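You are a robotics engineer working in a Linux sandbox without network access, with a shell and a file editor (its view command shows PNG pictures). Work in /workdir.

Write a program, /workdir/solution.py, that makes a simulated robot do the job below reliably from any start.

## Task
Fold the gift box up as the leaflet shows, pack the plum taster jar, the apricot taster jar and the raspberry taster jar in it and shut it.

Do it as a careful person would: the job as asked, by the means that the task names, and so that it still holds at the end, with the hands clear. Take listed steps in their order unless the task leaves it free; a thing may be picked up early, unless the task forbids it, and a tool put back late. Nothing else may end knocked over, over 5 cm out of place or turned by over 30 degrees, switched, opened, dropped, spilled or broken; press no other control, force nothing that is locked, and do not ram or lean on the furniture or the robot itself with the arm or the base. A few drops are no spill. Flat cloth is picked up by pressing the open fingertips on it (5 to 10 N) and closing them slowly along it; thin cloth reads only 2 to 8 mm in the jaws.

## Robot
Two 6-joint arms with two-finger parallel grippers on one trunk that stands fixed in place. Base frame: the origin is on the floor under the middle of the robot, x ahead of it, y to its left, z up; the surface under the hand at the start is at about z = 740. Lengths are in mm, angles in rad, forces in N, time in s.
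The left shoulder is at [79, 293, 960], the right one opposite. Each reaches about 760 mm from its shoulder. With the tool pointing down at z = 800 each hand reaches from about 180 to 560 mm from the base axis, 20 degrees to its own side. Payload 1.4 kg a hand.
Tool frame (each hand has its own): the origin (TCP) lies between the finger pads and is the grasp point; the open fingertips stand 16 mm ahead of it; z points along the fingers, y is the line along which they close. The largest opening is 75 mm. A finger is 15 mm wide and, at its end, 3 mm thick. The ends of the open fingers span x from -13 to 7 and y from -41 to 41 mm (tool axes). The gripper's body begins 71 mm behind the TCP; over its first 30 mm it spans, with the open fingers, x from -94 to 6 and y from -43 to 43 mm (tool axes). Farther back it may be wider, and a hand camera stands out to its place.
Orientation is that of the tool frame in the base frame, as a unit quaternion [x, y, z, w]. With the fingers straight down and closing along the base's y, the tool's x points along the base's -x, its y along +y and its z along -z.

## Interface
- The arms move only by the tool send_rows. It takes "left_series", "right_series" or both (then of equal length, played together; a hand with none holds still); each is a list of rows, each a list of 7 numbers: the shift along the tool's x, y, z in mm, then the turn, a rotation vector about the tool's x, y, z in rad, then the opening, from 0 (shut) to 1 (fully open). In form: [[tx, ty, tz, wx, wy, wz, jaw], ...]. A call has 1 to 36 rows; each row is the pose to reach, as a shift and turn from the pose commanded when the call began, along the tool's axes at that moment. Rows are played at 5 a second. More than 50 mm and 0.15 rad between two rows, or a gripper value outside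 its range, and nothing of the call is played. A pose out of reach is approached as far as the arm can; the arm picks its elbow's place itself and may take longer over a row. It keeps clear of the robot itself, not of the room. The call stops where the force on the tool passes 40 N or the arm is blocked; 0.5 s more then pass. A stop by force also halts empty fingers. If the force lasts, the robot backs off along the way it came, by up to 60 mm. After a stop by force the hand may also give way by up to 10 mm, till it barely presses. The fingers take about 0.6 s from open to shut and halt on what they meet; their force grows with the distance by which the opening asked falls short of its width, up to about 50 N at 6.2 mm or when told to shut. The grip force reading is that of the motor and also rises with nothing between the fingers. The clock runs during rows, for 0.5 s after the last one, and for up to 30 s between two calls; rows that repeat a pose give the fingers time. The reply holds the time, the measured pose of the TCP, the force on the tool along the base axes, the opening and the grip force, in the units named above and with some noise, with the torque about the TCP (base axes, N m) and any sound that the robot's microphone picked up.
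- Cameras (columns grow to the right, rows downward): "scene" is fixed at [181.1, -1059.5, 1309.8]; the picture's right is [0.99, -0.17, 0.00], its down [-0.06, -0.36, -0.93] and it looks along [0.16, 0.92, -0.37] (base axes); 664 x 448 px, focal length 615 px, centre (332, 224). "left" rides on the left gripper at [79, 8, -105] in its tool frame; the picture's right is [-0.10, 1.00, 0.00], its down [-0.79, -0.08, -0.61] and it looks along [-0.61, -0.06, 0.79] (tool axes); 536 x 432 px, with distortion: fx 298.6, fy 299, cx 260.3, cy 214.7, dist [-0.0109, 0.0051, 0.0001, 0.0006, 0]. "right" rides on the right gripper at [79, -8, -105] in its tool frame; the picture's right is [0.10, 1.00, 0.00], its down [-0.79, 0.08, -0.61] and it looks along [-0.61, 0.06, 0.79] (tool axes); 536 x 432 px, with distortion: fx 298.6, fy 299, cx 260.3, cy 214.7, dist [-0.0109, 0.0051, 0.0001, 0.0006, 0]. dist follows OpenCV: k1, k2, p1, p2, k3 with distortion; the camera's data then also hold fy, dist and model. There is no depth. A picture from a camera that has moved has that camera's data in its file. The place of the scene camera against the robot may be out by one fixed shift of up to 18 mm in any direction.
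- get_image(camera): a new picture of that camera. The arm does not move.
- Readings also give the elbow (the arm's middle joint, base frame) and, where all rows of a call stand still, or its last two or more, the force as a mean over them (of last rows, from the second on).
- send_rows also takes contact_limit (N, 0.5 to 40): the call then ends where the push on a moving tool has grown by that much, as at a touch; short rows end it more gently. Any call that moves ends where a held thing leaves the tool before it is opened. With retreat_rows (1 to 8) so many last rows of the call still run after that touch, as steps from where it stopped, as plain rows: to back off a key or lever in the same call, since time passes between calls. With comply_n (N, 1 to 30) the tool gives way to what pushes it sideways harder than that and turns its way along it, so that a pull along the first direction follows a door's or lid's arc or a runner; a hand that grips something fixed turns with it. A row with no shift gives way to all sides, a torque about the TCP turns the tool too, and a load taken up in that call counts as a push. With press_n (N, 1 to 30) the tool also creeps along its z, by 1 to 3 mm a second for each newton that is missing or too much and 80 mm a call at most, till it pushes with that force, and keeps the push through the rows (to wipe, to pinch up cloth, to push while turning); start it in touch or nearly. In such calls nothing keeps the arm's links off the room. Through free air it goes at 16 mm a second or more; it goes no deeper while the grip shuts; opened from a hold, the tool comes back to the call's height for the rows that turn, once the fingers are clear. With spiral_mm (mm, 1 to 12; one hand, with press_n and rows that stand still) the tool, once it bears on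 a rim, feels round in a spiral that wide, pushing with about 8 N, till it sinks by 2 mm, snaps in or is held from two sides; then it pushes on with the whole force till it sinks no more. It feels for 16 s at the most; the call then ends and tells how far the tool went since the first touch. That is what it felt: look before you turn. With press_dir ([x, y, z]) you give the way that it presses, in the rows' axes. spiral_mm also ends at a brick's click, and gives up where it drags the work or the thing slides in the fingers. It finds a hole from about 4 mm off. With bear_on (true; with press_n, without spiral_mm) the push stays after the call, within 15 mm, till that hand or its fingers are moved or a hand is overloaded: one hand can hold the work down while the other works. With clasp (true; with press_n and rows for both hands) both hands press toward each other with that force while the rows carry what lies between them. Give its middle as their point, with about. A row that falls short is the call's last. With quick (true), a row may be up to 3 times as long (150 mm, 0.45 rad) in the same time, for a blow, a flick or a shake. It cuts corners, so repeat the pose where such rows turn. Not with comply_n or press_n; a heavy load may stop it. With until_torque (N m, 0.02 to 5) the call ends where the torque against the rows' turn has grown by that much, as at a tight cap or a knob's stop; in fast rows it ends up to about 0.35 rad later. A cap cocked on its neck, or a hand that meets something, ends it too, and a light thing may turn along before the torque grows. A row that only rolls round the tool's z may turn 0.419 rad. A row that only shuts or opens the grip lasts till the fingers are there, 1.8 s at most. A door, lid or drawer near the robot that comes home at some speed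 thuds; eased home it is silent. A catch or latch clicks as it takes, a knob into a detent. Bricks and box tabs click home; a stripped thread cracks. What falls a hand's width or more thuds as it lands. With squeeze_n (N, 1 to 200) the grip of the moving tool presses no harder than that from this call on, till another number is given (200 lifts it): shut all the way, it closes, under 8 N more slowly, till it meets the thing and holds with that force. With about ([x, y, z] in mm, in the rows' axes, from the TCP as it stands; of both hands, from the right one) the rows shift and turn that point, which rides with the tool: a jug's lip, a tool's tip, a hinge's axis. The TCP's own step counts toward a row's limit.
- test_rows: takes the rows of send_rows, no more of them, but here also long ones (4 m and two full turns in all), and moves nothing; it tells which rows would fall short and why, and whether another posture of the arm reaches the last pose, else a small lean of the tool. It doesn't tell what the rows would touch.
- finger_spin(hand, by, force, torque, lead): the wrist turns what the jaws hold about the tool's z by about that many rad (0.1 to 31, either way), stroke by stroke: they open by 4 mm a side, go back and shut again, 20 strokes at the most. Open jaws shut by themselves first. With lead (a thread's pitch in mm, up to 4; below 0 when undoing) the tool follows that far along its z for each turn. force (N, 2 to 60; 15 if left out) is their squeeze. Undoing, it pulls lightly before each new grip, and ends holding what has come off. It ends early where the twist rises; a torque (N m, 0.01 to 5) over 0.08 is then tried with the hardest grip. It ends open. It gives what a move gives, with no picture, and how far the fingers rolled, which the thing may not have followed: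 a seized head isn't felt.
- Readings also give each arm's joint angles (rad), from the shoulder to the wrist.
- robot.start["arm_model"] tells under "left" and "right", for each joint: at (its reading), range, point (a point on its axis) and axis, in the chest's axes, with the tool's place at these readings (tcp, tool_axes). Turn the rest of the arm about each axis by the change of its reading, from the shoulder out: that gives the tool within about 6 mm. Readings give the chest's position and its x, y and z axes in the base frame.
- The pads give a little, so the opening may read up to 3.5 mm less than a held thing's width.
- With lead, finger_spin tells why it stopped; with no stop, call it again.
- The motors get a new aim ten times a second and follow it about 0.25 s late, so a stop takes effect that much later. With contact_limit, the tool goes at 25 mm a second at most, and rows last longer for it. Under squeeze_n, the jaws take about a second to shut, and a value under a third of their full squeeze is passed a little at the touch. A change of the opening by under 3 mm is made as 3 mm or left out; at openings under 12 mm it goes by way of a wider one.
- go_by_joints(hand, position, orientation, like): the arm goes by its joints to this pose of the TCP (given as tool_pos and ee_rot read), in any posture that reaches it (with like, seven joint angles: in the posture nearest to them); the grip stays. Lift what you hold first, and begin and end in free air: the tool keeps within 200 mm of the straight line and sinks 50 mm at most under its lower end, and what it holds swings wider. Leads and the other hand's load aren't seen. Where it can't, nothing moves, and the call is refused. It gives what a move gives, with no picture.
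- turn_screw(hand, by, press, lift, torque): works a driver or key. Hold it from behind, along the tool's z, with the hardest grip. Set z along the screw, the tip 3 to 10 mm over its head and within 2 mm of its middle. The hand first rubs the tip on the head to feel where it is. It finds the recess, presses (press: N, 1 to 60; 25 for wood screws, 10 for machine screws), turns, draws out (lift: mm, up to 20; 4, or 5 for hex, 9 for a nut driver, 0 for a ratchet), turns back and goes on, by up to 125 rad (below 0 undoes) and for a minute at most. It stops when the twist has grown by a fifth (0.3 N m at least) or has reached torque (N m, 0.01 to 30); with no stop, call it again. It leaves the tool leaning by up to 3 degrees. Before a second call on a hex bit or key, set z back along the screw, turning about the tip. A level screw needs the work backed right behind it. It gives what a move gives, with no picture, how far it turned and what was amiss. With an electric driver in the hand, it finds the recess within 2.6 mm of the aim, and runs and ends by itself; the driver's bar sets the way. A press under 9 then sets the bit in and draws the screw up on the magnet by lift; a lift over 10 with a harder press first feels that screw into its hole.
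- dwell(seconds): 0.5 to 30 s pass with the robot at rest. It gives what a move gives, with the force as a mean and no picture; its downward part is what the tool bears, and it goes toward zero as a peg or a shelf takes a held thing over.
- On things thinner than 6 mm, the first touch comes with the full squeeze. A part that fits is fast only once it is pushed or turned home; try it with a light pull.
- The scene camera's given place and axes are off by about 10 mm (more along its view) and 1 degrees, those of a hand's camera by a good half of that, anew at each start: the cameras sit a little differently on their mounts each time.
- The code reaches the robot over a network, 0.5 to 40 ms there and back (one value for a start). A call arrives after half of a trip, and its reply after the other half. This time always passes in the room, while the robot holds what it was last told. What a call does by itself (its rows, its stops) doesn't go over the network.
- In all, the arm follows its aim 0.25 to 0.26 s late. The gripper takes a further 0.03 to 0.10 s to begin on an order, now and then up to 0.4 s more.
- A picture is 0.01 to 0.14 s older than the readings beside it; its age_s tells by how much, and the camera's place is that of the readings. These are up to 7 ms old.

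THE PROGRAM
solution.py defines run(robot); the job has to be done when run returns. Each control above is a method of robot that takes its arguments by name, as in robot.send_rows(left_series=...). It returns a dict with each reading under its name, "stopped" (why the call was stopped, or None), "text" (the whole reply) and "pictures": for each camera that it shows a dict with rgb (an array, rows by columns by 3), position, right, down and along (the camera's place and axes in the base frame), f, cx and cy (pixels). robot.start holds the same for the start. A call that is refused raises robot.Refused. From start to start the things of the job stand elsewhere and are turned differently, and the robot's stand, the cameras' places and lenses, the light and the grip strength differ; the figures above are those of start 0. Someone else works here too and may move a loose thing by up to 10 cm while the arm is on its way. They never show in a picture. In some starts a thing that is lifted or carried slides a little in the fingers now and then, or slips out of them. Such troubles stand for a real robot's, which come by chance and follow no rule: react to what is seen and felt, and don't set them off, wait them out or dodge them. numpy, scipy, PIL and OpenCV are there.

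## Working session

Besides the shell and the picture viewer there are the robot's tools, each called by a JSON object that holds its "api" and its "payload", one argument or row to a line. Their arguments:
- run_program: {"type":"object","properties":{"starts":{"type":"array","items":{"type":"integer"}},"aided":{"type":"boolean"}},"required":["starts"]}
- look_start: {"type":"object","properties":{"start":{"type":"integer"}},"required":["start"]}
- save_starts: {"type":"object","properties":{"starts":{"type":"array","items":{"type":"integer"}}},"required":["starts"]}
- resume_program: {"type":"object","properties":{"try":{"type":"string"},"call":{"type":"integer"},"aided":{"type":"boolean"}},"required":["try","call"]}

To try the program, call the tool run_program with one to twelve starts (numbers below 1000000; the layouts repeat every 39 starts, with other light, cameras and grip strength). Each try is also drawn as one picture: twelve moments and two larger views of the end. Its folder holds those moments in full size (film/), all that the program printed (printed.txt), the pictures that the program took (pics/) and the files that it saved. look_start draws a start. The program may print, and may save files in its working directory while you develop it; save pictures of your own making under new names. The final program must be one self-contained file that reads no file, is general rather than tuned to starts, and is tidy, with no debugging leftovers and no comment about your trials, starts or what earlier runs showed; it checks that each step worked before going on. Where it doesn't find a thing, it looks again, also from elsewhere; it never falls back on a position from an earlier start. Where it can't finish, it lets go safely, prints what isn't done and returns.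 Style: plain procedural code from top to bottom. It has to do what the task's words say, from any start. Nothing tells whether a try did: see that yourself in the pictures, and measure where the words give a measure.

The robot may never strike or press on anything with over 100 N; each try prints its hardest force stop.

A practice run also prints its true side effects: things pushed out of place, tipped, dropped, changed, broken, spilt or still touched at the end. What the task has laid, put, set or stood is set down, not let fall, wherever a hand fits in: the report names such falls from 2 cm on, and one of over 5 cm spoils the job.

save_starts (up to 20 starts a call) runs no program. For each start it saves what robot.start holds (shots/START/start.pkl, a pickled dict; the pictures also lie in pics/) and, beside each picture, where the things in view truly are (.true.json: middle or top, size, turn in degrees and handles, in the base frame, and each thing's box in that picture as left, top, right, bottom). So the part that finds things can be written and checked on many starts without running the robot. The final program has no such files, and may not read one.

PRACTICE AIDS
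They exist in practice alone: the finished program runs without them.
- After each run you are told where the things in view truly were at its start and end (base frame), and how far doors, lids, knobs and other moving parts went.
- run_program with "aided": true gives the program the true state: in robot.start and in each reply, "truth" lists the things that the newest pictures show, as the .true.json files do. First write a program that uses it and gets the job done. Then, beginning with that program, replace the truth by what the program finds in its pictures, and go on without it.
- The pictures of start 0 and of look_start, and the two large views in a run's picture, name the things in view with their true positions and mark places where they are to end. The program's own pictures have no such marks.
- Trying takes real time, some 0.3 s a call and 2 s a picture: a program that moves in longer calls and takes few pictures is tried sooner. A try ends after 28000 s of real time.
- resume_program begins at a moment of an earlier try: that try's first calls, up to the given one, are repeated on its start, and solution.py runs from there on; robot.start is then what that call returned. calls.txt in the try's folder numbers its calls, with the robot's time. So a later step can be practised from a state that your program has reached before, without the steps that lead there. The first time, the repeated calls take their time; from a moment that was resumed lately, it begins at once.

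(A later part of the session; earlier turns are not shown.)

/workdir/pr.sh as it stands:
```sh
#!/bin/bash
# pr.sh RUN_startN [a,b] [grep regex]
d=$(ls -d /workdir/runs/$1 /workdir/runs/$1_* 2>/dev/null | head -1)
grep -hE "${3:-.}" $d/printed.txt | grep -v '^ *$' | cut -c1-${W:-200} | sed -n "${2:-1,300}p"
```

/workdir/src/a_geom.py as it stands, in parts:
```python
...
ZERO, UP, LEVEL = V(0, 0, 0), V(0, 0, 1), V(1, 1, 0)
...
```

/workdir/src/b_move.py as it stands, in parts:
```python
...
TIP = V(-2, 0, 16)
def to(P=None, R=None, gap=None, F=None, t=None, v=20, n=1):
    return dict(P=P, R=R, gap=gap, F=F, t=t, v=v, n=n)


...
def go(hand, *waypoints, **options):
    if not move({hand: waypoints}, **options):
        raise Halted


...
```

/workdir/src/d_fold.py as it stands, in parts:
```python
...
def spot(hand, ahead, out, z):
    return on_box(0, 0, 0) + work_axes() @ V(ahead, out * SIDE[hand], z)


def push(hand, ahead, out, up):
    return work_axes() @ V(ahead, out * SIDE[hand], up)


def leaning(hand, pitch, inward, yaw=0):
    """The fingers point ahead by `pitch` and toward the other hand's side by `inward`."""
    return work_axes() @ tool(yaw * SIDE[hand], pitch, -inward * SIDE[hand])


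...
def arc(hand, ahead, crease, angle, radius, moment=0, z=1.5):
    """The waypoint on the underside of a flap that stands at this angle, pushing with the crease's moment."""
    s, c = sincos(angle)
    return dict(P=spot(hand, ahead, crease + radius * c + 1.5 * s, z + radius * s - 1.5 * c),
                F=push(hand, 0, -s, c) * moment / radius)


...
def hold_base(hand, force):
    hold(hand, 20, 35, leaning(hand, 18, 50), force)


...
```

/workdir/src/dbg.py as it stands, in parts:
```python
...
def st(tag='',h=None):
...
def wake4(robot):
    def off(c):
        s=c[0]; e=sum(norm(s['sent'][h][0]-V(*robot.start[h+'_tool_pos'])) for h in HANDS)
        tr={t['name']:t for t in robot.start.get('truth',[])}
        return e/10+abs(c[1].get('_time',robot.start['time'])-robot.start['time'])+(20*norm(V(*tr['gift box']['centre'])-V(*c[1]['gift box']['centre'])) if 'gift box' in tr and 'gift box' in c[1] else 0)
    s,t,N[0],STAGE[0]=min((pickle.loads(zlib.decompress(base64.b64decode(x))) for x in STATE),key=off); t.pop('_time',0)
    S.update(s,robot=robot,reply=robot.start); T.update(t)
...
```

```bash
cd /workdir; cat src/e_side.py src/f_lid.py; cat src/dbg.py
```

```text
def carry_box(hand, goal):
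    """Takes the box by its front wall and slides it to the goal."""
    start, grip, turned = S['x'][BOX], V(-40 * SIDE[hand], -57, 28), wrap(goal[2] - S['x'][2])
    pitch = np.interp(start[0], (340, 400), (3, 18)) if abs(turned) > 45 else 0
    R = rz(start[2] - 90 + 90 * SIDE[hand])
    go(hand, *over_lid(hand)[:2 if pitch else 0], to(on_box(*grip) + 70 * UP, R @ tool(0, pitch), 50, ZERO, TIP, v=45), to(on_box(*grip)), to())
    go(hand, to(gap=0, n=4), squeeze_n=20); st('gripped', hand)
    way = []
    for u in (1 - np.cos(np.linspace(.3, np.pi, 20))) / 2:
        x, y = start[:2] + (goal - start)[:2] * u ** 2
        way.append(to(placed((x, y, start[2] + turned * u), grip + UP), rz(turned * u) @ R @ tool(0, pitch * (1 - u))))
    go(hand, *way, to(n=2)); st('turned', hand)
    go(hand, to(gap=50, n=3), to(S['aim'][hand]['P'] + 70 * UP), to(spot(hand, -90, 120, 150), v=35), rest(hand), squeeze_n=200)
    S['x'][BOX] = goal


def turn_box():
    """Sets the box with its lid away from the robot, so that each hand has one of its sides."""
    goal, hand = V(max(412, S['near'] + 85), -15, -90), lid_hand()
    for _ in range(3):
        if off_by(goal) < 22:
            break
        attempt(carry_box, hand, goal)
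    return off_by(goal) < 45


def fold_ear(hand, wall):
    name, s, d = f'{hand} {wall} ear', SIDE[hand], 1 if wall == 'back' else -1

    def sweep(a, force):
        tilt = max(0, a - 100) * .2 * d + 13 * (d > 0)
        return to(**face(name, -s * np.interp(a, (30, 90), (137, 133)), d * np.interp(a, (90, 170), (77, 68)), -6, a, force),
                  R=work_axes() @ tool(-90 * s, tilt, -s * np.interp(a, (40, 110), (53, 45))))

    P = face(name, -s * 137, d * 77, -22, fold(name))['P']
    go(hand, to(P + push(hand, 0, 60, 50), sweep(0, 0)['R'], 0, ZERO, TIP, v=45), to(P),
       *[sweep(a, 1.4) for a in range(-10, 171, 15)], to(n=2)); st('ear', hand)
    go(hand, *[sweep(a, 0) for a in (145, 125, 105, 85, 65)], to(spot(hand, 0, 190, 80), v=35))


def fold_side_ears(hand, walls):
    for wall in walls:
        fold_ear(hand, wall)


def draw_walls_in(hand):
    """Sets the front and back walls upright: the fingers' edges press on both ears and draw them together."""
    R = work_axes() @ rz(-5 * SIDE[hand]) @ tool(90 * SIDE[hand], 0, -52 * SIDE[hand])
    go(hand, to(spot(hand, 0, 190, 110), leaning(hand, 10, 45)), to(spot(hand, 0, 150, 100), R, 70, t=V(-19, 0, -3), v=45))
    for wide in (72, 62):
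        go(hand, to(spot(hand, 0, 99, 70), gap=wide, n=2), to(), to(spot(hand, 0, 99, 50), v=5), to(F=-7 * UP),
           to(spot(hand, 0, 99, 45), gap=30, n=7), to()); st('in', hand)
        go(hand, to(F=ZERO), to(spot(hand, 0, 99, 70)))
    go(hand, to(spot(hand, 0, 170, 100), v=35), to(spot(hand, 0, 190, 110), leaning(hand, 10, 45), t=TIP), rest(hand))


def hold_box(hand, force=16):
    hold(hand, -8, 45, leaning(hand, 22, 12), force)


def leave_box(hand):
    return [to(F=ZERO), to(spot(hand, -14, 45, 90), v=30), to(spot(hand, -60, 130, 150), v=45), rest(hand)]


def raise_side(hand):
    go(hand, *wedge(hand, 0, 204)); st('under', hand)
    go(hand, *[to(**arc(hand, 0, 98.3, a, r, 110), v=30) for a, r in (
        (3, 97), (8, 96), (15, 95), (24, 94), (34, 93), (45, 92), (56, 92), (67, 92), (78, 92), (90, 92))]); st('97', hand)
    go(hand, to(F=ZERO), *[to(**arc(hand, 0, 98.3, a, r), v=40) for a, r in ((75, 96), (60, 102), (48, 110), (45, 150))],
       to(spot(hand, 0, 260, 140), t=TIP, v=35))


def roll_side(hand):
    """One finger rolls the wall top and the inner wall over the ears; the other ends behind the outer wall."""
    def finger(out, z, gap, lean, outward=0, up=0, **pace):
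        return to(spot(hand, -2, out, z), leaning(hand, 22, lean), gap, push(hand, 0, outward, up), inner_tip(hand, gap), **pace)

    go(hand, to(spot(hand, 0, 250, 70), leaning(hand, 10, 55), 0, ZERO, TIP, v=45), finger(180, 25, 0, 62, v=30),
       finger(162, 31, 0, 62), finger(152, 44, 0, 60, -1, 1), finger(137, 58, 10, 58, -1.2, .8),
       finger(120, 66, 20, 58, -1.4), finger(102, 68, 30, 58, -1.8, -.5), finger(97, 68, 32, 58, -6, -2, n=3),
       finger(91, 66, 32, 58, -6, -5, n=2), finger(87, 61, 32, 58, -4, -9, n=2))
    clicks = S['clicks']
    for attempt in range(4):
        go(hand, finger(83, 53, 32, 58, -3, -20, n=3), to(n=3)); st('ridge', hand)
        if S['clicks'] > clicks or attempt == 3:
            break
        go(hand, finger(82, 53, 34, 50, -2, -7), finger(76, 50, 36, 36, -1, -5), finger(70, 43, 38, 20, 0, -4), finger(69, 32, 38, 8, .5, -3),
           finger(74, 24, 30, 0, 1, -3), finger(82, 22, 20, 0, 0, -1)); st('c', hand)
        for gap in (8, 8.2, 7.8, 8.4, 8):
            go(hand, to(spot(hand, -2, 95, 36), gap=gap, F=ZERO, t=V(-8, 0, 4)), to(n=4)); st(f"pinch {S['reply'][hand + '_finger_force']}", hand)
            if S['reply'][hand + '_finger_force'] < 22:
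                go(hand, to(F=-14 * UP), to(spot(hand, 4, 95, 33), F=-26 * UP, n=4), to(n=2)); st('slid', hand)
                go(hand, to(spot(hand, -2, 95, in_box(at(hand))[2] + 4), F=ZERO))
            open_jaws(hand, 15); st('open', hand)
            if S['clicks'] > clicks:
                break
            go(hand, to(spot(hand, -2, 95, 36), v=8))
        go(hand, finger(84, 36, 17, 4, -1.5), finger(82, 48, 22, 28, -2), finger(82, 58, 32, 58, -2.5)); st('back', hand)
    go(hand, to(F=ZERO), to(spot(hand, -10, 115, 95)), to(spot(hand, -10, 190, 110), v=40))


def prise_side(hand):
    attempt(prise, hand, 0, 150, 213.2, 23, 42, expect={f'{hand} top': 1, f'{hand} inner': 14})


def with_box_held(hand, action, *args):
    hold_box(OTHER[hand]); st('hold', OTHER[hand])
    action(hand, *args)
    move({hand: [rest(hand)], OTHER[hand]: leave_box(OTHER[hand])})


def fold_ears():
    for hand in HANDS:
        for _ in range(3):
            if edge_height(f'{hand} inner') < 7:
                prise_side(hand)
    for hand in HANDS:
        for _ in range(3):
            walls = [wall for wall in ('front', 'back') if fold(f'{hand} {wall} ear') < 65]
            if walls:
                attempt(with_box_held, hand, fold_side_ears, walls, expect={f'{hand} {wall} ear': 83 for wall in walls})
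    for least in (90, 79, 76):
        if min(fold('front'), fold('back')) < least:
            attempt(draw_walls_in, 'right', expect={'front': 86, 'back': 85})
    return min(fold(name) for name in CREASES if 'ear' in name) > 55


def fold_side(hand):
    names = [f'{hand} outer', f'{hand} top', f'{hand} inner']
    for _ in range(7):
        clicks = S['clicks']
        if fold(names[0]) >= 28:
            attempt(with_box_held, hand, roll_side, expect=lambda: dict(zip(names, (90, 90, 88) if S['clicks'] > clicks else (70, 50, 20))))
        elif edge_height(names[2]) >= 7:
            attempt(with_box_held, hand, raise_side, expect=dict(zip(names, (40, 3, 8))))
        else:
            prise_side(hand)
        if S['clicks'] > clicks and fold(names[0]) > 80:
            S['latched'].update({names[1]: 93, names[2]: 87, f'{hand} front ear': 90, f'{hand} back ear': 90})
            return True
    return False


def fold_sides():
    return fold_side('right') and fold_side('left')


# ---------------------------------------------------------------- packing

def pack(hand, jar, ahead, left, pitch):
    """Sets a jar down in the box; tells whether it was held till it stood on the bottom."""
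    jar = pick(hand, jar, pitch)
    if jar is None:
        return False
    out = left * SIDE[hand]
    R, z = leaning(hand, pitch, 0, 8 * np.sign(out)), GRIP_HEIGHT + 3
    if not carry(hand, jar, [to(jar + (z + 45) * UP, F=UP), to(spot(hand, -25, 170, z + 48), R, v=40), to(spot(hand, -25, 135, z + 68), v=40),
                             to(spot(hand, -25, out, z + 68), v=40), to(spot(hand, ahead, out, z + 42)), *set_down(spot(hand, ahead, out, z))]):
        back_off(hand)
        return False
    open_jaws(hand, 51); st('open', hand)
    move({hand: [to(spot(hand, ahead - 6, out, z + 25), v=12), to(spot(hand, -35, out, 105)), to(spot(hand, -40, 190, 130), v=45), rest(hand)]})
    return True


def pack_jars():
    places = [(17, 0, 42), (-22, 38, 30), (-22, -38, 30)]
    for _ in range(8):
        jars = jars_on_table(len(places)) if places else []
        go_to_rest()
        if not jars:
            break
        hands = [hand_for(jar) for jar in jars]
        hand = max(HANDS, key=hands.count)
        jar = min(jars, key=lambda jar: distance(hand, jar) + 1000 * (hand_for(jar) != hand))
        place = min(places, key=lambda place: (place[0] < 0, -place[1] * SIDE[hand]))
        if pack(hand, jar, *place):
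            places.remove(place)
        survey()
    return not places


# ---------------------------------------------------------------- the lid

def hold_jar(hand):
    R = leaning(hand, 22, 18, -90)
    go(hand, to(spot(hand, -70, 150, 150), R, 0, ZERO, TIP, v=45), to(spot(hand, -50, 45, 120), v=45),
       to(spot(hand, -25, 40, 62)), *touch_down(spot(hand, -21, 40, 40), 16))


def leave_jar(hand):
    return [to(F=ZERO), to(spot(hand, -25, 40, 62)), to(spot(hand, -50, 45, 120), v=35), to(spot(hand, -70, 150, 150), v=45), rest(hand)]


def fold_wing(hand):
    name, s = f'{hand} wing', SIDE[hand]

    def sweep(a, force):
        return to(**face(name, -s * np.interp(a, (50, 110), (126, 121)), 151, np.interp(a, (-10, 20, 80, 130), (-6, 0, 0, -6)), a, force),
                  R=work_axes() @ tool(-s * np.interp(a, (40, 110), (68, 90)), np.interp(a, (40, 100, 170), (0, 13, 30)),
                                       -s * np.interp(a, (40, 110), (55, 45))))

    P = face(name, -s * 126, 151, -24, fold(name))['P']
    go(hand, to(P + push(hand, -60, 120, 20), sweep(0, 0)['R'], 0, ZERO, TIP, v=45), to(P + push(hand, 0, 60, 10), v=35), to(P),
       *[sweep(a, 2.8) for a in range(-10, 51, 10)]); st('50', hand)
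    go(hand, *[sweep(a, 2.8) for a in range(60, 181, 15)], to(n=2)); st('wing', hand)
    go(hand, *[sweep(a, 0) for a in (145, 125, 105, 85, 65)], to(spot(hand, 0, 190, 110), v=35))


def on_tuck(hand, lid, tuck, r, z=1.5):
    angles = S['x'][FOLDS]
    angles[[CREASES.index('lid'), CREASES.index('tuck')]] = lid, tuck
    R, t = folded(angles)['tuck']
    return on_box(*(R @ V(-38 * SIDE[hand], 213.7 + r, z) + t))


def across_lid(hand, pitch, lean):
    """The jaws close at right angles to the lid's creases."""
    return work_axes() @ ry(-pitch) @ tool(-90 * SIDE[hand], 0, -lean * SIDE[hand])


def front_tip(hand, gap):
    return TIP - V(0, SIDE[hand] * gap / 2, 0)


def pinch_tuck(hand):
    """Takes the tuck by its faces and folds it as far as the wrist goes."""
    def grip(lid, tuck, r, **pace):
        return to(on_tuck(hand, lid, tuck, r), across_lid(hand, lid + tuck, 20), **pace)

    lid, tuck = fold('lid'), fold('tuck')
    go(hand, to(spot(hand, -20, 150, 250), across_lid(hand, lid + tuck, 20), 40, ZERO, TIP, v=45), grip(lid, tuck, 80, v=35), grip(lid, tuck, 24), to())
    go(hand, to(gap=0, n=4), squeeze_n=30); st('pinch', hand)
    if opening(hand) < .8:
        raise Halted
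    r = 24 - (at(hand) - S['aim'][hand]['P']) @ across_lid(hand, lid + tuck, 0)[:, 2]
    go(hand, to(F=-4 * UP), *[grip(lid + (2 - lid) * u, tuck + (81 - tuck) * u, r) for u in np.linspace(0, 1, 7)[1:]], to()); st('folded', hand)


def take_fold(hand):
    """The front finger takes the tuck over from the other hand and bends it on; the jaws close on the fold."""
    def bend(tuck, force, gap, z=-1, **pace):
        return to(on_tuck(hand, 3, tuck, 32, z), across_lid(hand, -6, 38), gap, push(hand, .25, 0, -1) * force, front_tip(hand, gap), **pace)

    def tell(tag): st(f"{tag} {S['reply'][hand + '_finger_force']}", hand)
    other = OTHER[hand]
    go(hand, to(spot(hand, 20, 170, 240), across_lid(hand, 0, 38), 46, ZERO, TIP, v=45), bend(80, 0, 46, -40, v=35), bend(80, 0, 46, -8),
       bend(82, 0, 46), bend(88, 5.5, 46), to()); tell('on')
    open_jaws(other, 24)
    go(other, to(S['aim'][other]['P'] - 45 * S['aim'][other]['R'][:, 2], F=ZERO), to(spot(other, -60, 170, 200), v=45), rest(other)); tell('alone')
    go(hand, bend(104, 5.5, 46, n=3), bend(106, 5.5, 29, n=5), to()); tell('closed')
    force = np.clip(6 + .5 * (at(hand) - S['aim'][hand]['P'])[2], 3, 9)
    go(hand, bend(122, force, 29, n=3), to()); tell('v')


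def lead_in(hand):
    """Swings the lid down by its fold till the tuck's end is behind the front wall, and presses it shut."""
    back_tip = front_tip(hand, -29)

    def reached():
        p, R = hand_pose(hand)
        y, z = in_box(p + R @ back_tip)[1:] - V(54, 56.5)
        return np.hypot(y, z), np.degrees(np.arctan2(-y, z))

    def tell(tag): st(f"{tag} {S['reply'][hand + '_finger_force']}", hand)

    angle, moment = reached()[1], 180
    for _ in range(14):
        goal = min(angle + 12, 72)
        sin, cos = sincos(goal)
        outward, onward = push(hand, -sin, 0, cos), push(hand, -cos, 0, -sin)
        go(hand, to(spot(hand, 54, 38, 56.5) + 79 * outward, across_lid(hand, max(-6, goal - 21), 38),
                    F=onward * moment / 79 - outward * np.interp(goal, (20, 65), (5.5, 2.5)), t=back_tip, v=5), to())
        radius, angle = reached(); tell(f'{goal:.0f} {angle:.0f} r{radius:.0f} m{moment:.0f}')
        if angle < 55 and not 64 < radius < 90:
            raise Halted
        if angle > 68:
            break
        moment = np.clip(moment + 8 * (goal - angle - 2), 100, 400)
    go(hand, to(spot(hand, -15, 38, 78), across_lid(hand, 15, 38), 55, -3 * UP, front_tip(hand, -55), n=4)); tell('opened')
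    go(hand, to(spot(hand, -20, 38, 57), v=5), to(F=-10 * UP), to(n=3)); st('shut', hand)
    go(hand, to(F=ZERO), to(spot(hand, -30, 40, 130)), rest(hand))


def shut_lid(hand):
    pinch_tuck(OTHER[hand])
    take_fold(hand)
    lead_in(hand)


def fold_wing_held(hand):
    hold_jar(OTHER[hand]); st('hold', OTHER[hand])
    fold_wing(hand)
    move({hand: [rest(hand)], OTHER[hand]: leave_jar(OTHER[hand])})


def fold_wings():
    for hand in HANDS[::-1]:
        for least in (80, 76, 72):
            if fold(f'{hand} wing') < least:
                attempt(fold_wing_held, hand, expect={f'{hand} wing': 89, 'lid': 0, 'tuck': 15})
    return min(fold('left wing'), fold('right wing')) > 68


def shut_box():
    for _ in range(3):
        attempt(shut_lid, 'right', expect={'lid': 90, 'tuck': 88})
        if fold('lid') > 76:
            return True
    return False


# ---------------------------------------------------------------- the job

STEPS = [(find_everything, 'finding the blank'), (clear_the_room, 'finding the three jars and setting them aside'),
         (place_blank, 'placing the blank'), (raise_long_walls, 'raising the front and back walls'), (turn_box, 'turning the box'),
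         (fold_ears, 'folding the ears in'), (fold_sides, 'rolling the side walls over'), (pack_jars, 'packing the jars'),
         (fold_wings, "folding the lid's wings"), (shut_box, 'shutting the lid')]


def job(robot):
    wake(robot)
    for i, (step, _) in enumerate(STEPS):
        st(f'=== {step.__name__}')
        if not step():
            print('Not done:', ', '.join(name for _, name in STEPS[i:]))
            return
    print('The box is folded, packed and shut.')


# ---- dev only
import pickle, json, base64, zlib, time, traceback
np.set_printoptions(precision=1,suppress=True,linewidth=200)
T={}; LOG=[]; LIVE=[]; N=[0]; STATES={}; QUIET=[1]; CHEAT=[0]; STAGE=[0]
TN={'front':'front wall','back':'back wall','lid':'lid','tuck':'tuck flap'}
for _s in ('left ','right '): TN.update({_s+'front ear':_s+'front ear',_s+'back ear':_s+'back ear',_s+'wing':_s+'lid wing',_s+'outer':_s+'outer wall',_s+'top':_s+'wall top',_s+'inner':_s+'inner wall'})
class Spy:
    def __init__(s,r): s.r=r; s.start=r.start; s.Refused=r.Refused; s.note(r.start)
    def note(s,r):
        if r.get('truth'):
            LIVE[:]=[t['name'] for t in r['truth']]
            for t in r['truth']: T[t['name']]=t; SEEN.add(t['name'])
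        return r
    def __getattr__(s,k):
        def f(**a):
            N[0]+=1; return s.note(getattr(s.r,k)(**a))
        return f
SEEN=set()
def mark():
    if 'dry' not in S and 'aim' in S: STATES[N[0]]=zlib.compress(pickle.dumps(({k:v for k,v in S.items() if k not in('robot','reply')},dict(T,_time=S['reply']['time']),N[0],STAGE[0])))
def tang(n): return T.get('gift box '+TN[n],{}).get('now',0)
def tpose(): b=T['gift box']; return V(*b['centre'][:2],b['yaw'])
def tjars(): return {k[0]:V(*t['centre'][:2],TABLE) for k,t in T.items() if 'jar' in k and 'foot_top_z' in t}
def short(n): return ''.join(w[0] for w in n.split()) if ' ' in n else n
SHOWN={}; PEEK=[]; PEEK0=[]
def side_cam():
    go('left', to(spot('left', -10, 190, 110), rz(-80) @ tool(0, 30), 75, ZERO, TIP, v=45), to()); PEEK[:]=['left']
def st(tag='',h=None):
    if 'dry' in S:
        if tag[:3] in ('===','goa','dra') and not h: print(tag)
        return
    if tag[:3]=='===': STAGE[0]=[f.__name__ for f,_ in STEPS].index(tag[4:]); mark(); tag+=f" t={S['reply']['time']:.0f} real={time.time()-T0:.0f}"
    if PEEK and h and tag[:4]!='   !':
        for c in PEEK: _snap(c)
    s=f"#{N[0]} {tag}"
    if h:
        d=S['aim'][h]
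        s+=f" {h[0]} tip{np.round(in_box(at(h))).astype(int)} err{np.round((at(h)-d['P'])@box_axes()).astype(int)} op{opening(h):.0f}"
    if 'gift box' in T:
        now={'box':f"{tpose()}",'tilt':f"{T['gift box']['tilt']}"}
        now.update({short(n):f"{tang(n):.0f}" for n in CREASES})
        now.update({k[0]+'jar':f"{np.array(t['centre']).astype(int)}"+(f"t{t['tilt']}" if t['tilt'] else '') for k,t in T.items() if 'jar' in k and 'foot_top_z' in t})
            o=SHOWN.get(k,'0')
            if v!=o and not (k not in('box','tilt') and 'jar' not in k and abs(float(v)-float(o))<2): s+=f" {k}={v}"; SHOWN[k]=v
    if S['reply'].get('stopped'): s+=' STOP '+S['reply']['stopped'][11:80]
    for k in S['reply']:
        if 'out of reach' in k: s+=' SHORT '+k[:5]+str(S['reply'][k])[:80]
        if 'sound' in k or 'heard' in k: s+=f" SOUND {S['reply'][k]}"
    print(re.sub(r'\[ ','[',re.sub(r'\.? +',' ',s)).replace('.]',']'))
def overlay(view,x=None):
    x=S['x'] if x is None else x
    im=np.clip(view['rgb'][...,::-1]*1.4,0,255).astype(np.uint8); cam=camera_on_box(view,x)
    for n,(R,t) in folded(x[FOLDS]).items():
        P=(RIMS[n][0]+1.5*UP)@R.T+t
        for u in project(cam,P[(P-cam['C'])@cam['R'][:,2]>20]): cv2.circle(im,tuple(np.round(u*4).astype(int).tolist()),3,(0,0,255),-1,cv2.LINE_AA,2)
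    return im
def slim(v): return {k:v[k] for k in ('camera','rgb','lens','q') if k in v}
def entry(kind,views,**k):
    return dict(k,kind=kind,n=N[0],views=[slim(v) for v in views],S=pickle.loads(pickle.dumps({k:v for k,v in S.items() if k in('x','cov','near','far')})),truth={n:dict(t) for n,t in T.items()},live=set(SEEN))
_pf=pictures_from
def pictures_from(w):
    SEEN.clear(); return _pf(w)
_fb=find_box
def find_box(views,expected):
    e=entry('box',views,expected=dict(expected)); hits=_fb(views,expected); e['after']=S['x'].copy(); LOG.append(e)
    if 'gift box' not in T: st(f"seen {hits} {S['x'][:3]} "+' '.join(f"{short(n)}~{fold(n):.0f}" for n in expected)); return hits
    d=S['x'][:3]-tpose(); d[2]=wrap(d[2])
    bad={n:fold(n)-tang(n) for n in CREASES if 'gift box '+TN[n] in SEEN and abs(fold(n)-tang(n))>=3}
    gross=norm(d[:2])>6 or abs(d[2])>2.5 or any(abs(v)>8 and n in expected for n,v in bad.items())
    st(f"seen {hits} de{d} "+' '.join(f"{short(n)}{v:+.0f}" for n,v in bad.items())+(' GROSS' if gross else '')+' |')
    if gross and CHEAT[0] and len(LOG)>2:
        loosen(BOX,V(2,2,.7),tpose())
        for n in bad: loosen(FOLD[n],2,tang(n))
    return hits
_fj=find_jars
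def find_jars(views):
    J=_fj(views); LOG.append(entry('jars',views[-3:])); tj=tjars()
    st('jars '+' '.join(f"{j[:2]}"+(f"e{min(norm(j-t) for t in tj.values()):.0f}" if tj else '') for j in J)); return J
_fn=find_jar_near
def find_jar_near(view,place):
    LOG.append(entry('near',[view],place=place)); return _fn(view,place)
_move=move
def move(plans,**k):
    mark(); ok=_move(plans,**k)
    if not ok: st('   !',list(plans)[0])
    return ok
_att=attempt
def attempt(action,*args,**k):
    st('> '+' '.join(a.__name__ if callable(a) else a[0] if isinstance(a,str) else '' for a in (action,*args)).replace('with_box_held ','')); return _att(action,*args,**k)
_wd=withdraw
def withdraw(): st('HALT'); _wd()
_snap=snap
def snap(c): mark(); return _snap(c)
def save():
    pickle.dump(LOG,open('log.pkl','wb')); mark(); pickle.dump(STATES,open('states.pkl','wb'))
T0=time.time()
def run(robot):
    try: job(Spy(robot))
    finally:
        if 'dry' not in S:
            st(f'end real={time.time()-T0:.0f}'); save()
            if QUIET[0]: print(' '*3200)
def wake4(robot):
    def off(c):
        s=c[0]; e=sum(norm(s['sent'][h][0]-V(*robot.start[h+'_tool_pos'])) for h in HANDS)
        tr={t['name']:t for t in robot.start.get('truth',[])}
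        return e/10+abs(c[1].get('_time',robot.start['time'])-robot.start['time'])+(20*norm(V(*tr['gift box']['centre'])-V(*c[1]['gift box']['centre'])) if 'gift box' in tr and 'gift box' in c[1] else 0)
    s,t,N[0],STAGE[0]=min((pickle.loads(zlib.decompress(base64.b64decode(x))) for x in STATE),key=off); t.pop('_time',0)
    S.update(s,robot=robot,reply=robot.start); T.update(t)
def go_on(first):
    for step,_ in STEPS[first:]:
        st(f'=== {step.__name__}')
        if not step(): print('Not done',step.__name__); return
    print('The box is folded, packed and shut.')
```

```bash
cd /workdir; cat dev/opt.py | head -80; cat state.sh; cat src/on.py; cat sm.py; ls runs | tail -12; W=170 ./pr.sh 068_start0 1,200 | sed -n 1,70p
```

```text
"""static two-hand checks. import via exec"""
import numpy as np,pickle,itertools
G={}
for f in ['a_geom','b_move','d_fold']: exec(open(f'/workdir/src/{f}.py').read(),G)
H={}
for f in ['base','arm','geo']: exec(open(f'/workdir/dev/{f}.py').read(),H)
globals().update({k:v for k,v in G.items() if not k.startswith('__')}); first_belief()
def cmd(h,P,R,F=ZERO,t=TIP,gap=0,**k):
    q=step_joints(h,dict(P=P,R=R,t=t)); m0=min((q-Q_MIN).min(),(Q_MAX-q).min())
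    qc=q+jacobian(h,q,P).T@F/1000/STIFFNESS; m=min(m0,(qc-Q_MIN).min(),(Q_MAX-qc).min())
    return m,(*chain(h,np.clip(qc,Q_MIN,Q_MAX))[:2],gap/75)
def one(h,*a,**k):
    m,c=cmd(h,*a,**k); return m,H['bodygap'](h,*c),c
def two(cl,cr): return H['armgap'](cl,cr)[0]

exec(open('/workdir/dev/clr.py').read())
#!/bin/bash
# dev only: inline states: state.sh RUN CALL [RUN CALL ...]
python3 - "$@" <<'P'
import sys,pickle,base64,zlib,os,glob
out=[]
for run,call in zip(sys.argv[1::2],sys.argv[2::2]):
    d=(glob.glob(f'/workdir/runs/{run}')+glob.glob(f'/workdir/runs/{run}_*'))[0]
    out.append(base64.b64encode(pickle.load(open(d+'/states.pkl','rb'))[int(call)]))
open('/workdir/src/sta.py','w').write("STATE=%r\n"%out)
P
def job(robot):
    wake4(robot); go_on(STAGE[0])
"""sm.py RUN [-v]: short per-start summary"""
import sys,glob,re
for d in sorted(glob.glob(f'/workdir/runs/{sys.argv[1]}_*')+glob.glob(f'/workdir/runs/{sys.argv[1]}'),key=lambda d:int(d.split('start')[-1])):
    L=[l.rstrip() for l in open(d+'/printed.txt') if l.strip()]; out=[]; state={}; odd=[]; last=''
    for l in L:
        for k,v in re.findall(r'(\w+)=(\[[^\]]*\](?:t\d+)?|-?[\d.]+)',l): state[k]=v
        m=re.match(r'#(\d+) (.*)',l)
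        if not m: odd.append(l[:150]); continue
        n,t=m.groups()
        if t[:3]=='===': out.append(f"|{t.split()[1][:9]}#{n}")
        elif t[:1]=='>': out.append(''.join(w[:1]+''.join(p[0] for p in w.split('_')[1:]) for w in re.sub(r' \w+=.*| STOP.*| SHORT.*| SOUND.*','',t[2:]).split()))
        elif t[:6]=='picked': out.append('P'+t[7]+('' if re.search(r'op4\d',t) else '!'))
        elif t[:4]=='HALT': out.append('HALT')
        if t.strip()[:1]=='!': odd.append(f"#{n} "+re.sub(r'.*(STOP|SHORT)',r'\1',t)[:110])
        elif 'GROSS' in t and '-v' in sys.argv: odd.append(f"#{n} "+t.split('|')[0][:100])
        if 'SOUND' in t and 'click' not in t and t.split('SOUND')[1]!=last: odd.append(f"#{n} SOUND"+t.split('SOUND')[1][:60]); last=t.split('SOUND')[1]
    print('==',d.split('/')[-1],' '.join(out))
    for o in odd[:8]+odd[8:][-2:]: print('    ',o)
    print('     end',' '.join(f"{k}={v}" for k,v in state.items() if k in('t','real','box','front','back','lid','tuck','lo','ro','lw','rw','pjar','ajar','rjar') or k=='tilt' and v!='0'))
064_start4
065_start4
066_start4
067_start4
068_start0
068_start1
068_start19
068_start2
068_start22
068_start3
068_start5
068_start7
#0 === find_everything t=0 real=0 box=[316 -24 -96] pjar=[383 301 758] ajar=[292 261 758] rjar=[445 -259 758]
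#10 seen 817 de[-0.3 1 0.1] |
#10 === clear_the_room t=8 real=18
#14 jars [445 -265]e6 [380 305]e5 [290 255]e6
#17 jar [290 262 740] [290 255 740]
#19 picked l tip[-282 -58 33] err[-1 -3 -2] op42 ajar=[291 261 759]
#20 carried l tip[-449 27 35] err[-1 -2 2] op42 ajar=[393 421 759]
#27 jars [445 -265]e6 [380 305]e5 [390 420]e3 ajar=[393 421 758]
#30 jar [384 302 740] [380 305 740]
#32 picked l tip[-329 31 32] err[1 -3 -3] op42 pjar=[382 302 759]
#33 ! l tip[-457 136 89] err[0 0 0] op0 pjar=[465 363 758] STOP row 11 (left hand): the held thing left the tool; the commanded pose 
#33 carried l tip[-457 136 89] err[0 0 0] op0 STOP row 11 (left hand): the held thing left the tool; the commanded pose 
#40 jars [445 -265]e6 [460 365]e5 [390 420]e3
#43 jar [446 -261 740] [445 -265 740]
#45 picked r tip[224 150 33] err[0 -4 -2] op0 rjar=[485 -210 758]
#51 jars [485 -215]e5 [460 365]e5 [390 420]e3
#54 jar [468 367 740] [460 365 740]
#56 picked l tip[-405 108 32] err[-1 -4 -3] op42 pjar=[464 367 759]
#57 carried l tip[-460 136 33] err[-1 -2 0] op42 pjar=[499 418 758]
#64 jars [485 -215]e5 [390 420]e3 [495 425]e8
#67 jar [485 -211 740] [485 -215 740]
#69 picked r tip[170 185 32] err[0 -3 -3] op42 rjar=[485 -210 759]
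#70 carried r tip[379 207 32] err[2 -2 -1] op42 rjar=[485 -420 758]
#77 jars [485 -425]e5 [390 420]e3 [495 425]e8
#78 === place_blank t=101 real=128
#78 goal [390 55 180]
#78 drag [390 55 180] [-115 -30 60 180]
#78 > drag 
#80 dragged l tip[-150 97 2] err[-24 -80 2] op0 box=[325 24 -146]
#80 dragged r tip[106 33 2] err[6 9 2] op0
#81 dragged l tip[-119 166 6] err[8 -12 6] op0 box=[358 24 -165]
#81 dragged r tip[98 13 1] err[-2 -12 1] op0
#86 seen 687 de[0.4 1.1 0.5] | box=[363 25 -167]
#87 drag [390 55 180] [-70 -80 0 235]
#87 > drag 
#89 dragged l tip[-100 -90 3] err[19 -7 3] op0 box=[375 41 -173]
#89 dragged r tip[17 214 1] err[-5 7 1] op0
#90 dragged l tip[-109 -90 3] err[11 -7 3] op0 box=[379 44 -175]
#90 dragged r tip[20 210 1] err[-2 4 1] op0
#91 dragged l tip[-123 -87 4] err[-4 -4 4] op0 box=[386 48 -178]
#91 dragged r tip[24 205 1] err[2 -1 1] op0
#96 seen 699 de[0.2 2 0.2] |
#97 === raise_long_walls t=139 real=182
#119 seen 709 de[0.3 1.7 0.1] |
#120 > prise l 
#123 shut l tip[-19 -52 1] err[3 -6 1] op60 box=[386 51 -178]
#124 rolled l tip[-17 -49 -2] err[5 -3 -2] op52 front=35
#129 seen 702 de[0.4 1.7 0.6] | box=[386 48 -179] front=11
#130 > prise r 
#133 shut r tip[14 212 1] err[4 6 1] op55 box=[386 45 -178]
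#134 rolled r tip[14 210 -1] err[4 4 -1] op47 tuck=37
#139 seen 702 de[0.6 1.2 -0.2] | tuck=13
#140 > lift_lid r
#141 hold l tip[-22 -34 1] err[-2 1 1] op0
#142 under r tip[11 257 1] err[1 2 0] op41 box=[386 44 -178]
#143 108 r tip[10 -2 178] err[0 -1 0] op41 back=98 lid=10 tuck=19
#149 seen 543 de[0.4 0.8 -0.3] | box=[386 45 -178] back=43 lid=1 tuck=15
#150 > fold_back_wall r
#151 hold l tip[-19 -35 -2] err[1 0 -2] op0 box=[386 44 -178]
#152 140 r tip[13 20 34] err[3 4 -1] op0 back=138 lbe=-5 rbe=-5
#153 alone r tip[18 26 17] err[8 9 -18] op0 box=[378 161 -178] back=66 lbe=-1 rbe=-1
#154 pressed r tip[33 37 -2] err[23 26 -28] op0 box=[379 162 -178] back=71
#160 seen 563 de[-0.5 0.8 0.6] lid-3 tuck+4 |
#161 > fold_back_wall r
#162 hold l tip[-23 -36 0] err[-3 -1 0] op0 box=[380 162 -178]
#163 140 r tip[13 16 38] err[3 -1 4] op0 back=137 lbe=-5 rbe=-5
#164 alone r tip[23 32 5] err[13 15 -30] op0 box=[348 323 179] tilt=13 back=68 lbe=-1 rbe=-1
#165 pressed r tip[28 37 -3] err[18 26 -28] op0 box=[348 324 179] tilt=14
#171 seen 83 de[-0 -38.1 -1.6] back+18 lid-9 lbe-17 rbe+81 GROSS |
#175 seen 122 de[-8.7 -8.1 2.1] back-12 lid+8 tuck-5 lbe+3 rbe+51 GROSS |
```

```bash
cd /workdir; cat dry3.py; cat dev/clr.py; cat mont.py; cat pr.sh
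```

```text
"""dry run of the whole job with perfect perception. args: START [-c] [-B x y]"""
import sys,re
src=open('/workdir/dry2.py').read()
src=src.replace("if len(sys.argv)>4:","if 0:")
head,tail=src.split("G['S']['dry']=1")
exec(head)
S=G['S']; V=G['V']; S['dry']=1
import pickle
s_=[x for x in pickle.load(open('/tmp/shots.pkl','rb')) if x[0]==s][0]
JARS=[V(*p,740) for p in s_[3].values()]
def find_everything():
    S.update({k:s_[1][k] for k in('near','far','room','free')}); S['free']=S['free']|(G['ROOM'][...,0]>S['near']); b=T['gift box']; S['x'][:3]=*b['centre'][:2],b['yaw']
    for h in G['HANDS']: G['swing'](h,G['rest'](h)['P'],G['DOWN'])
    for n in range(3): G['pictures_of_table'](n); G['pictures_from']({h:G['viewpoint'](h,n) for h in G['HANDS']})
    return True
def find_box(v,e):
    for n,a in e.items(): S['x'][G['FOLD'][n]]=a
    if '-B' in sys.argv and abs(S['x'][2]+90)<1 and G['fold']('back')>70:
        i=sys.argv.index('-B'); S['x'][:2]=float(sys.argv[i+1]),float(sys.argv[i+2]); G['off_by']=lambda g:0
    return 999
G['STEPS'][0]=(find_everything,'')
_sd=G['set_down']; cur=[None]
def set_down(P):
    JARS.pop(cur[0])
    if abs(P[1])>300: JARS.append(V(*P[:2],740)); print('  park',P[:2],end='')
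    return _sd(P)
def near(v,p): cur[0]=int(np.argmin([np.linalg.norm(p-j) for j in JARS])); return p
def roll(h,_r=G['roll_side']): _r(h); return True
G.update(find_box=find_box,snap=lambda c:None,fit_box=lambda *a:999,calibrate_by=lambda v:999,find_jars=lambda v:list(JARS),find_jar_near=near,set_down=set_down,roll_side=roll)
G['holding']=lambda h:True
if '-A' in sys.argv:
    i=sys.argv.index('-A')
    def pa(): S['x'][:3]=float(sys.argv[i+1]),float(sys.argv[i+2]),float(sys.argv[i+3]); return True
    G['STEPS'][1:3]=[(pa,'')]; G['pa']=pa; del G['STEPS'][4:]
if '-s' in sys.argv: del G['STEPS'][3:]
os.chdir('/tmp'); r=Rb(); G['run'](r); print('time',round(r.t),'calls',G['N'][0])
"""gripper vs box clearance. needs G (solution globals)"""
import numpy as np,cv2
def _cloud():
    F=[];Fp=[]
    for z in list(np.arange(16.6,-20,-3))+list(np.arange(-24,-72,-6)):
        th=np.interp(-z,[-16.6,-13,-2,9.5,30,50,71],[3.4,5.6,7.7,10,19.1,27.5,27.5]); xs=np.interp(-z,[-16.6,-13,20.5,71],[-1,-6.2,-31.7,-70]); xe=np.interp(-z,[-16.6,-10],[4,7])
        for x in np.linspace(xs,xe,max(2,int((xe-xs)/5)+1)):
            for t in (0,th*np.interp(x,[xs,xe-8],[.35,1]) if xe-8>xs else th): F.append((x,t,z)); Fp.append('tip' if z>0 else 'fing')
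    B=[];Bp=[]
    for x in np.linspace(-94,6,13):
        for y in np.linspace(-43,43,11):
            for z in (-71,-86,-101): B.append((x,y,z)); Bp.append('body')
    for z in np.arange(-110,-230,-12):
        for a in np.arange(0,6.28,.35): B.append((-44+34*np.cos(a),34*np.sin(a),z)); Bp.append('wrist')
    for x in np.arange(10,70,8): B.append((x,0,-110)); Bp.append('cam')
    for x in (-15,0,15):
        for y in (-20,0,20):
            for z in (-15,0,13): B.append((82+x,y,-110+z)); Bp.append('cam')
    return np.array(F),np.array(B),np.array([p+'+' for p in Fp]+[p+'-' for p in Fp]+Bp)
_F,_B,PARTS=_cloud()
_M=np.array([(x,r*np.cos(a),4+r*1.15*np.sin(a)) for x in np.arange(38,101,10) for r in (15,32) for a in np.arange(0,6.28,.35)]+[(x,y,z) for x in (-35,-15,0,15,35) for y in (-38,0,38) for z in (20,40,60,80,100)])
PARTS=np.r_[PARTS,['motor']*len(_M)]
HAND=['left']
def cloud(p,R,gap):
    h=HAND[0]; q=G['joints_for'](h,p,R); d=np.degrees(q); R4=G['rz'](d[0])@G['ry'](d[1]+d[2]+d[3]-180)
    a=_F+[0,gap/2,0]; return np.vstack([np.vstack([a,a*[1,-1,1],_B])@R.T+p,_M@R4.T+p+R@[-44,0,-166.3]])
_SD={}
for _n,_o in G['OUTLINES'].items():
    _m=np.zeros((1200,1200),np.uint8); cv2.fillPoly(_m,[np.round(_o[:,:2]+600).astype(np.int32)],1); _SD[_n]=cv2.distanceTransform(1-_m,cv2.DIST_L2,5)
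def clear(P,R,gap,t,ang=None,lim=4):
    """{panel:(distance,part)} in base frame w/ current belief"""
    x=G['S']['x']; a=x[G['FOLDS']].copy()
    for k,v in (ang or {}).items():
        for i,n in enumerate(G['CREASES']):
            if n==k or n.split(' ',1)[-1]==k: a[i]=v
    c=G['in_box'](cloud(P-R@t,R,gap)); out={}
    for n,(M,s) in G['folded'](a).items():
        q=(c-s)@M; i=np.clip(np.round(q[:,:2]+600).astype(int),0,1199); e=_SD[n][i[:,1],i[:,0]]
        d=np.hypot(e,q[:,2]-1.5)-1.5; k=d.argmin()
        if d[k]<lim: out[n]=(round(float(d[k]),1),str(PARTS[k]))
    k=c[:,2].argmin()
    if c[k,2]<lim: out['table']=(round(float(c[k,2]),1),str(PARTS[k]))
    return out
def sh(n): return ''.join(w[0] for w in n.split()) if ' ' in n else n
def txt(o): return ' '.join(f"{sh(n)}:{p}{d:.0f}" for n,(d,p) in o.items())
def draw(items,ang=None,name='/tmp/a.png',k=1.3):
    """items: list of (P,R,gap,t[,ang]); views along box y, box x, and from above"""
    rows=[]
    for it in items:
        a=G['S']['x'][G['FOLDS']].copy()
        for kk,v in {**(ang or {}),**(it[4] if len(it)>4 else {})}.items():
            for i,n in enumerate(G['CREASES']):
                if n==kk or n.split(' ',1)[-1]==kk: a[i]=v
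        c=G['in_box'](cloud(it[0]-it[1]@it[3],it[1],it[2])); ims=[]
        for i,j,o in ((0,2,(200,300)),(1,2,(200,300)),(0,1,(200,190))):
            im=np.full((320,400,3),255,np.uint8); f=lambda P:np.round(np.c_[P[:,i]*k*.7+o[0],o[1]-P[:,j]*k*.7]).astype(np.int32)
            for n,(M,s) in G['folded'](a).items(): cv2.polylines(im,[f((G['OUTLINES'][n]+[0,0,1.5])@M.T+s)],False,(0,90,180),1,cv2.LINE_AA)
            for u in f(c): cv2.circle(im,tuple(u.tolist()),1,(40,40,40),-1)
            ims.append(im)
        rows.append(np.hstack(ims))
    cv2.imwrite(name,np.vstack(rows))
"""montage of a run's pics: mont.py RUN name[:x0,y0,x1,y1] ... (name = suffix match or index)"""
import sys,glob,cv2,numpy as np
d=glob.glob(f'/workdir/runs/{sys.argv[1]}_*')[0]; ims=[]; H=int(sys.argv[2])
for a in sys.argv[3:]:
    n,*c=a.split(':'); fs=sorted(glob.glob(d+'/pics/*.png')); f=fs[int(n)] if n.lstrip('-').isdigit() else glob.glob(d+'/'+n)[0]
    im=cv2.imread(f)
    if c: x0,y0,x1,y1=map(int,c[0].split(',')); im=im[y0:y1,x0:x1]
    im=cv2.resize(im,None,fx=H/im.shape[0],fy=H/im.shape[0],interpolation=cv2.INTER_CUBIC)[:H]
    ims.append(np.clip(255*(im/255.)**.7,0,255).astype(np.uint8))
rows=[[]]
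for im in ims:
    if sum(i.shape[1] for i in rows[-1])+im.shape[1]>1400: rows.append([])
    rows[-1].append(im)
rows=[np.hstack(r) for r in rows]; W=max(r.shape[1] for r in rows)
cv2.imwrite('/tmp/a.jpg',np.vstack([np.pad(r,((0,0),(0,W-r.shape[1]),(0,0))) for r in rows]))
#!/bin/bash
# pr.sh RUN_startN [a,b] [grep regex]
d=$(ls -d /workdir/runs/$1 /workdir/runs/$1_* 2>/dev/null | head -1)
grep -hE "${3:-.}" $d/printed.txt | grep -v '^ *$' | cut -c1-${W:-200} | sed -n "${2:-1,300}p"
```

```bash
cd /workdir; for d in runs/059_start* runs/068_start*; do echo $d; grep -A3 -E '> fold_back_wall' $d/printed.txt | head -4 | grep -E 'hold|alone' | cut -c1-120; done; grep -n -B1 -A3 "def hold_base" bak/src062/d_fold.py; grep -n -A4 "def leave_base" bak/src062/d_fold.py; ls runs/068_start0 runs/068_start0/film
```

```text
runs/059_start0
runs/059_start1
runs/059_start19
#241 hold l tip[-21 -31 -4] err[-1 4 -4] op0 box=[405 -29 180]
#243 alone r tip[12 17 36] err[2 0 1] op0 box=[405 -29 -180] back=140
runs/059_start22
#144 hold r tip[21 -36 -1] err[1 -1 -1] op0
#146 alone l tip[-13 16 37] err[-3 0 2] op0
runs/059_start4
#143 hold r tip[19 -35 -3] err[-1 0 -3] op0
#145 alone l tip[-11 17 36] err[-1 0 1] op0 back=140 lbe=-8 rbe=-8
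runs/059_start7
#170 hold r tip[18 -36 -3] err[-2 -1 -3] op0
#172 alone l tip[-13 28 26] err[-3 11 -9] op0 back=141 lid=-1 lbe=-11 rbe=-11
runs/068_start0
#151 hold l tip[-19 -35 -2] err[1 0 -2] op0 box=[386 44 -178]
#153 alone r tip[18 26 17] err[8 9 -18] op0 box=[378 161 -178] back=66 lbe=-1 rbe=-1
runs/068_start1
#116 hold r tip[24 -34 -1] err[4 1 -1] op0 box=[400 -56 -1]
#118 alone l tip[-15 26 17] err[-5 9 -18] op0 box=[400 -366 -30] tilt=57 back=58 lid=-1 lbe=1
runs/068_start19
#136 hold l tip[-21 -35 -1] err[-1 0 -1] op0
#138 alone r tip[14 23 19] err[4 6 -16] op0 box=[247 326 -122] tilt=59 back=60 lo=2 rbe=-1 ro=2
runs/068_start2
#127 hold r tip[18 -33 -2] err[-2 2 -2] op0 box=[385 -41 -3]
#129 alone l tip[-18 26 18] err[-8 9 -17] op0 box=[280 -298 -69] tilt=39 back=65 lid=-1 lbe=-1 rbe=1
runs/068_start22
#135 hold r tip[19 -36 -1] err[-1 -1 -1] op0
#137 alone l tip[-19 26 19] err[-9 9 -15] op0 box=[342 -227 2] back=65 lbe=-1 rbe=-1
runs/068_start3
#127 hold l tip[-20 -34 -1] err[0 1 -1] op0 box=[387 47 -179]
#129 alone r tip[16 24 20] err[6 8 -15] op0 box=[396 333 -154] tilt=59 back=59 rbe=-1 rt=-3
runs/068_start5
runs/068_start7
#137 hold r tip[18 -33 -2] err[-2 2 -2] op0 box=[384 -38 -4]
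#139 alone l tip[-16 25 19] err[-6 8 -16] op0 box=[352 -221 -4] back=65 lbe=-1 rbe=-1
91-
92:def hold_base(hand):
93-    hold(hand, 20, 35, leaning(hand, 5, 50), 20)
94-
95-
96:def leave_base(hand):
97-    go(hand, to(F=ZERO), to(spot(hand, 20, 50, 14)), to(spot(hand, 20, 200, 70), v=35), rest(hand))
98-
99-
100-def lift_lid(hand):
runs/068_start0:
calls.txt
film
film.png
log.pkl
pics
printed.txt
solution.py
states.pkl

runs/068_start0/film:
00_0s.png
01_35s.png
02_74s.png
03_133s.png
04_204s.png
05_283s.png
06_348s.png
07_404s.png
08_456s.png
09_508s.png
10_535s.png
11_561s.png
```

```bash
cd /workdir; cat > src/x15.py <<'E'
def job(robot):
    wake4(robot); hand='left'; o='right'; PEEK[:]=['scene']
    hold_base(o, 17); st('hold', o)
    go(hand, to(spot(hand, -10, 270, 100), leaning(hand, 5, 65), 0, ZERO, TIP, v=40), to(spot(hand, -10, 125, 35), v=30),
       *[to(**arc(hand, -10, 54, a, 50, 200 * min(1, (a - 40) / 50)), R=leaning(hand, 5, 65 - (a - 50) * .35))
         for a in range(50, 141, 10)], to(F=push(hand, 0, -1, -6))); st('140', hand)
    go(o, to(F=ZERO), to(n=2)); st('free', o)
    for out, z in ((50, 14), (75, 23), (100, 32), (150, 50)):
        go(o, to(spot(o, 20, out, z), v=35), to()); st(f'{out}', o)
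E
./state.sh 068_start2 126; ./mk2 dbg sta x15; sed -n 124,131p runs/068_start2/calls.txt | cut -c1-150
```

```text
124 206.0 s get_image
125 206.1 s get_image
126 209.2 s send_rows
127 214.2 s send_rows
128 220.3 s send_rows
129 224.8 s send_rows
130 227.9 s send_rows
131 230.9 s send_rows
```

{"api": "resume_program", "payload": {
  "try": "068_start2",
  "call": 126,
  "aided": true
}}

```text
start 2: the program ran to its end; ended at 226 s after 14 calls; force stops 0; side effects: gift box is still touched; picture: runs/069_start2/film.png
truly, at the start (base frame, mm): gift box middle [417.0, -24.0, 741.0], turned -61.0 degrees; plum taster jar middle [490.0, 249.0, 758.0], turned -83.0 degrees; gift box inside top [420.0, -22.0, 743.0], turned -61.0 degrees; apricot taster jar middle [570.0, 197.0, 758.0], turned -153.0 degrees; raspberry taster jar middle [475.0, -300.0, 758.0], turned -170.0 degrees; gift box left inner wall middle [325.0, 139.0, 741.0], turned to 0.0 degrees (shut 90.0, open 0.0); gift box left wall top middle [340.0, 112.0, 741.0], turned to 0.0 degrees (shut 90.0, open 0.0); gift box left outer wall middle [355.0, 85.0, 741.0], turned to -0.0 degrees (shut 90.0, open 0.0); gift box left back ear middle [428.0, 118.0, 741.0], turned to 0.0 degrees (shut 90.0, open 0.0); gift box left front ear middle [289.0, 39.0, 741.0], turned to -0.0 degrees (shut 90.0, open 0.0); gift box left lid wing middle [506.0, 149.0, 741.0], turned to 0.0 degrees (shut 90.0, open 0.0); gift box front wall middle [346.0, -64.0, 741.0], turned to 0.0 degrees (shut 90.0, open 0.0); gift box right front ear middle [405.0, -167.0, 741.0], turned to -0.0 degrees (shut 90.0, open 0.0); gift box back wall middle [488.0, 16.0, 741.0], turned to -0.0 degrees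 (shut 90.0, open 0.0); gift box lid middle [558.0, 55.0, 741.0], turned to -0.0 degrees (shut 90.0, open 0.0); gift box right outer wall middle [479.0, -134.0, 741.0], turned to -0.0 degrees (shut 90.0, open 0.0)
truly, at the end (base frame, mm): gift box middle [379.0, -160.0, 783.0], turned -4.0 degrees; plum taster jar middle [494.0, 425.0, 758.0], turned -60.0 degrees; gift box inside top [379.0, -156.0, 784.0], turned -4.0 degrees; apricot taster jar middle [400.0, 487.0, 758.0], turned -114.0 degrees; gift box front wall middle [374.0, -240.0, 794.0], turned to 10.8 degrees (shut 90.0, open 0.0); gift box back wall middle [385.0, -96.0, 804.0], turned to 71.1 degrees (shut 90.0, open 0.0); gift box right front ear middle [492.0, -248.0, 786.0], turned to 0.2 degrees (shut 90.0, open 0.0); gift box lid middle [392.0, -64.0, 876.0], turned to -0.0 degrees (shut 90.0, open 0.0); gift box right outer wall middle [504.0, -169.0, 775.0], turned to 0.6 degrees (shut 90.0, open 0.0); gift box left back ear middle [267.0, -87.0, 810.0], turned to -0.7 degrees (shut 90.0, open 0.0); gift box left front ear middle [256.0, -231.0, 802.0], turned to 0.2 degrees (shut 90.0, open 0.0); gift box left lid wing middle [286.0, -56.0, 884.0], turned to 0.4 degrees (shut 90.0, open 0.0); gift box left outer wall middle [254.0, -151.0, 791.0], turned to -0.3 degrees (shut 90.0, open 0.0); gift box right back ear middle [503.0, -104.0, 794.0], turned to -0.7 degrees (shut 90.0, open 0.0); gift box right wall top middle [535.0, -172.0, 773.0], turned to 0.1 degrees (shut 90.0, open 0.0); gift box right lid wing middle [499.0, -72.0, 870.0], turned to 0.7 degrees (shut 90.0, open 0.0)
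truly, parts that move: gift box left inner wall turns from 90 (shut) to 0 (open) degrees: 0 at the start, 0 to 0 on the way, -0 at the end; gift box left wall top turns from 90 (shut) to 0 (open) degrees: 0 at the start, 0 to 0 on the way, -0 at the end; gift box left outer wall turns from 90 (shut) to 0 (open) degrees: -0 at the start, -0.3 to 0.2 on the way, -0.3 at the end; gift box left back ear turns from 90 (shut) to 0 (open) degrees: 0 at the start, -6.5 to 0.5 on the way, -0.7 at the end; gift box left front ear turns from 90 (shut) to 0 (open) degrees: -0 at the start, -0 to 0.3 on the way, 0.2 at the end; gift box left lid wing turns from 90 (shut) to 0 (open) degrees: 0 at the start, 0 to 0.5 on the way, 0.4 at the end; gift box front wall turns from 90 (shut) to 0 (open) degrees: 0 at the start, 0 to 34 on the way, 10.8 at the end; gift box right front ear turns from 90 (shut) to 0 (open) degrees: -0 at the start, -0 to 0.3 on the way, 0.2 at the end
```

```bash
cd /workdir; ./pr.sh 069_start2; ls runs/069_start2/pics | grep png | tail -8; python3 mont.py 069 330 -7:220,100,520,340 -6:220,100,520,340 -5:220,100,520,340 -4:220,100,520,340 -3:220,100,520,340 -1:220,100,520,340
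```

```text
#128 hold r tip[18 -32 -2] err[-2 3 -2] op0 box=[385 -41 -3] front=11 back=43 tuck=16 pjar=[494 425 758] ajar=[400 487 758] rjar=[474 -420 758]
#130 140 l tip[-9 18 38] err[1 1 3] op0 back=138 lbe=-5 rbe=-5
#132 free r tip[22 -31 3] err[2 4 3] op0
#134 50 r tip[17 -54 5] err[-3 -4 -9] op0 box=[378 -62 -4] tilt=1 back=121 lbe=-1 rbe=-1
#136 75 r tip[22 -78 18] err[2 -3 -5] op0 box=[383 -86 -4] tilt=4 back=79
#138 100 r tip[22 -104 27] err[2 -4 -5] op0 box=[381 -111 -4] tilt=6 back=72
#140 150 r tip[22 -153 46] err[2 -3 -4] op0 box=[379 -160 -4]
#140 end real=257
156_scene.png
158_scene.png
160_scene.png
162_scene.png
164_scene.png
166_scene.png
168_scene.png
```

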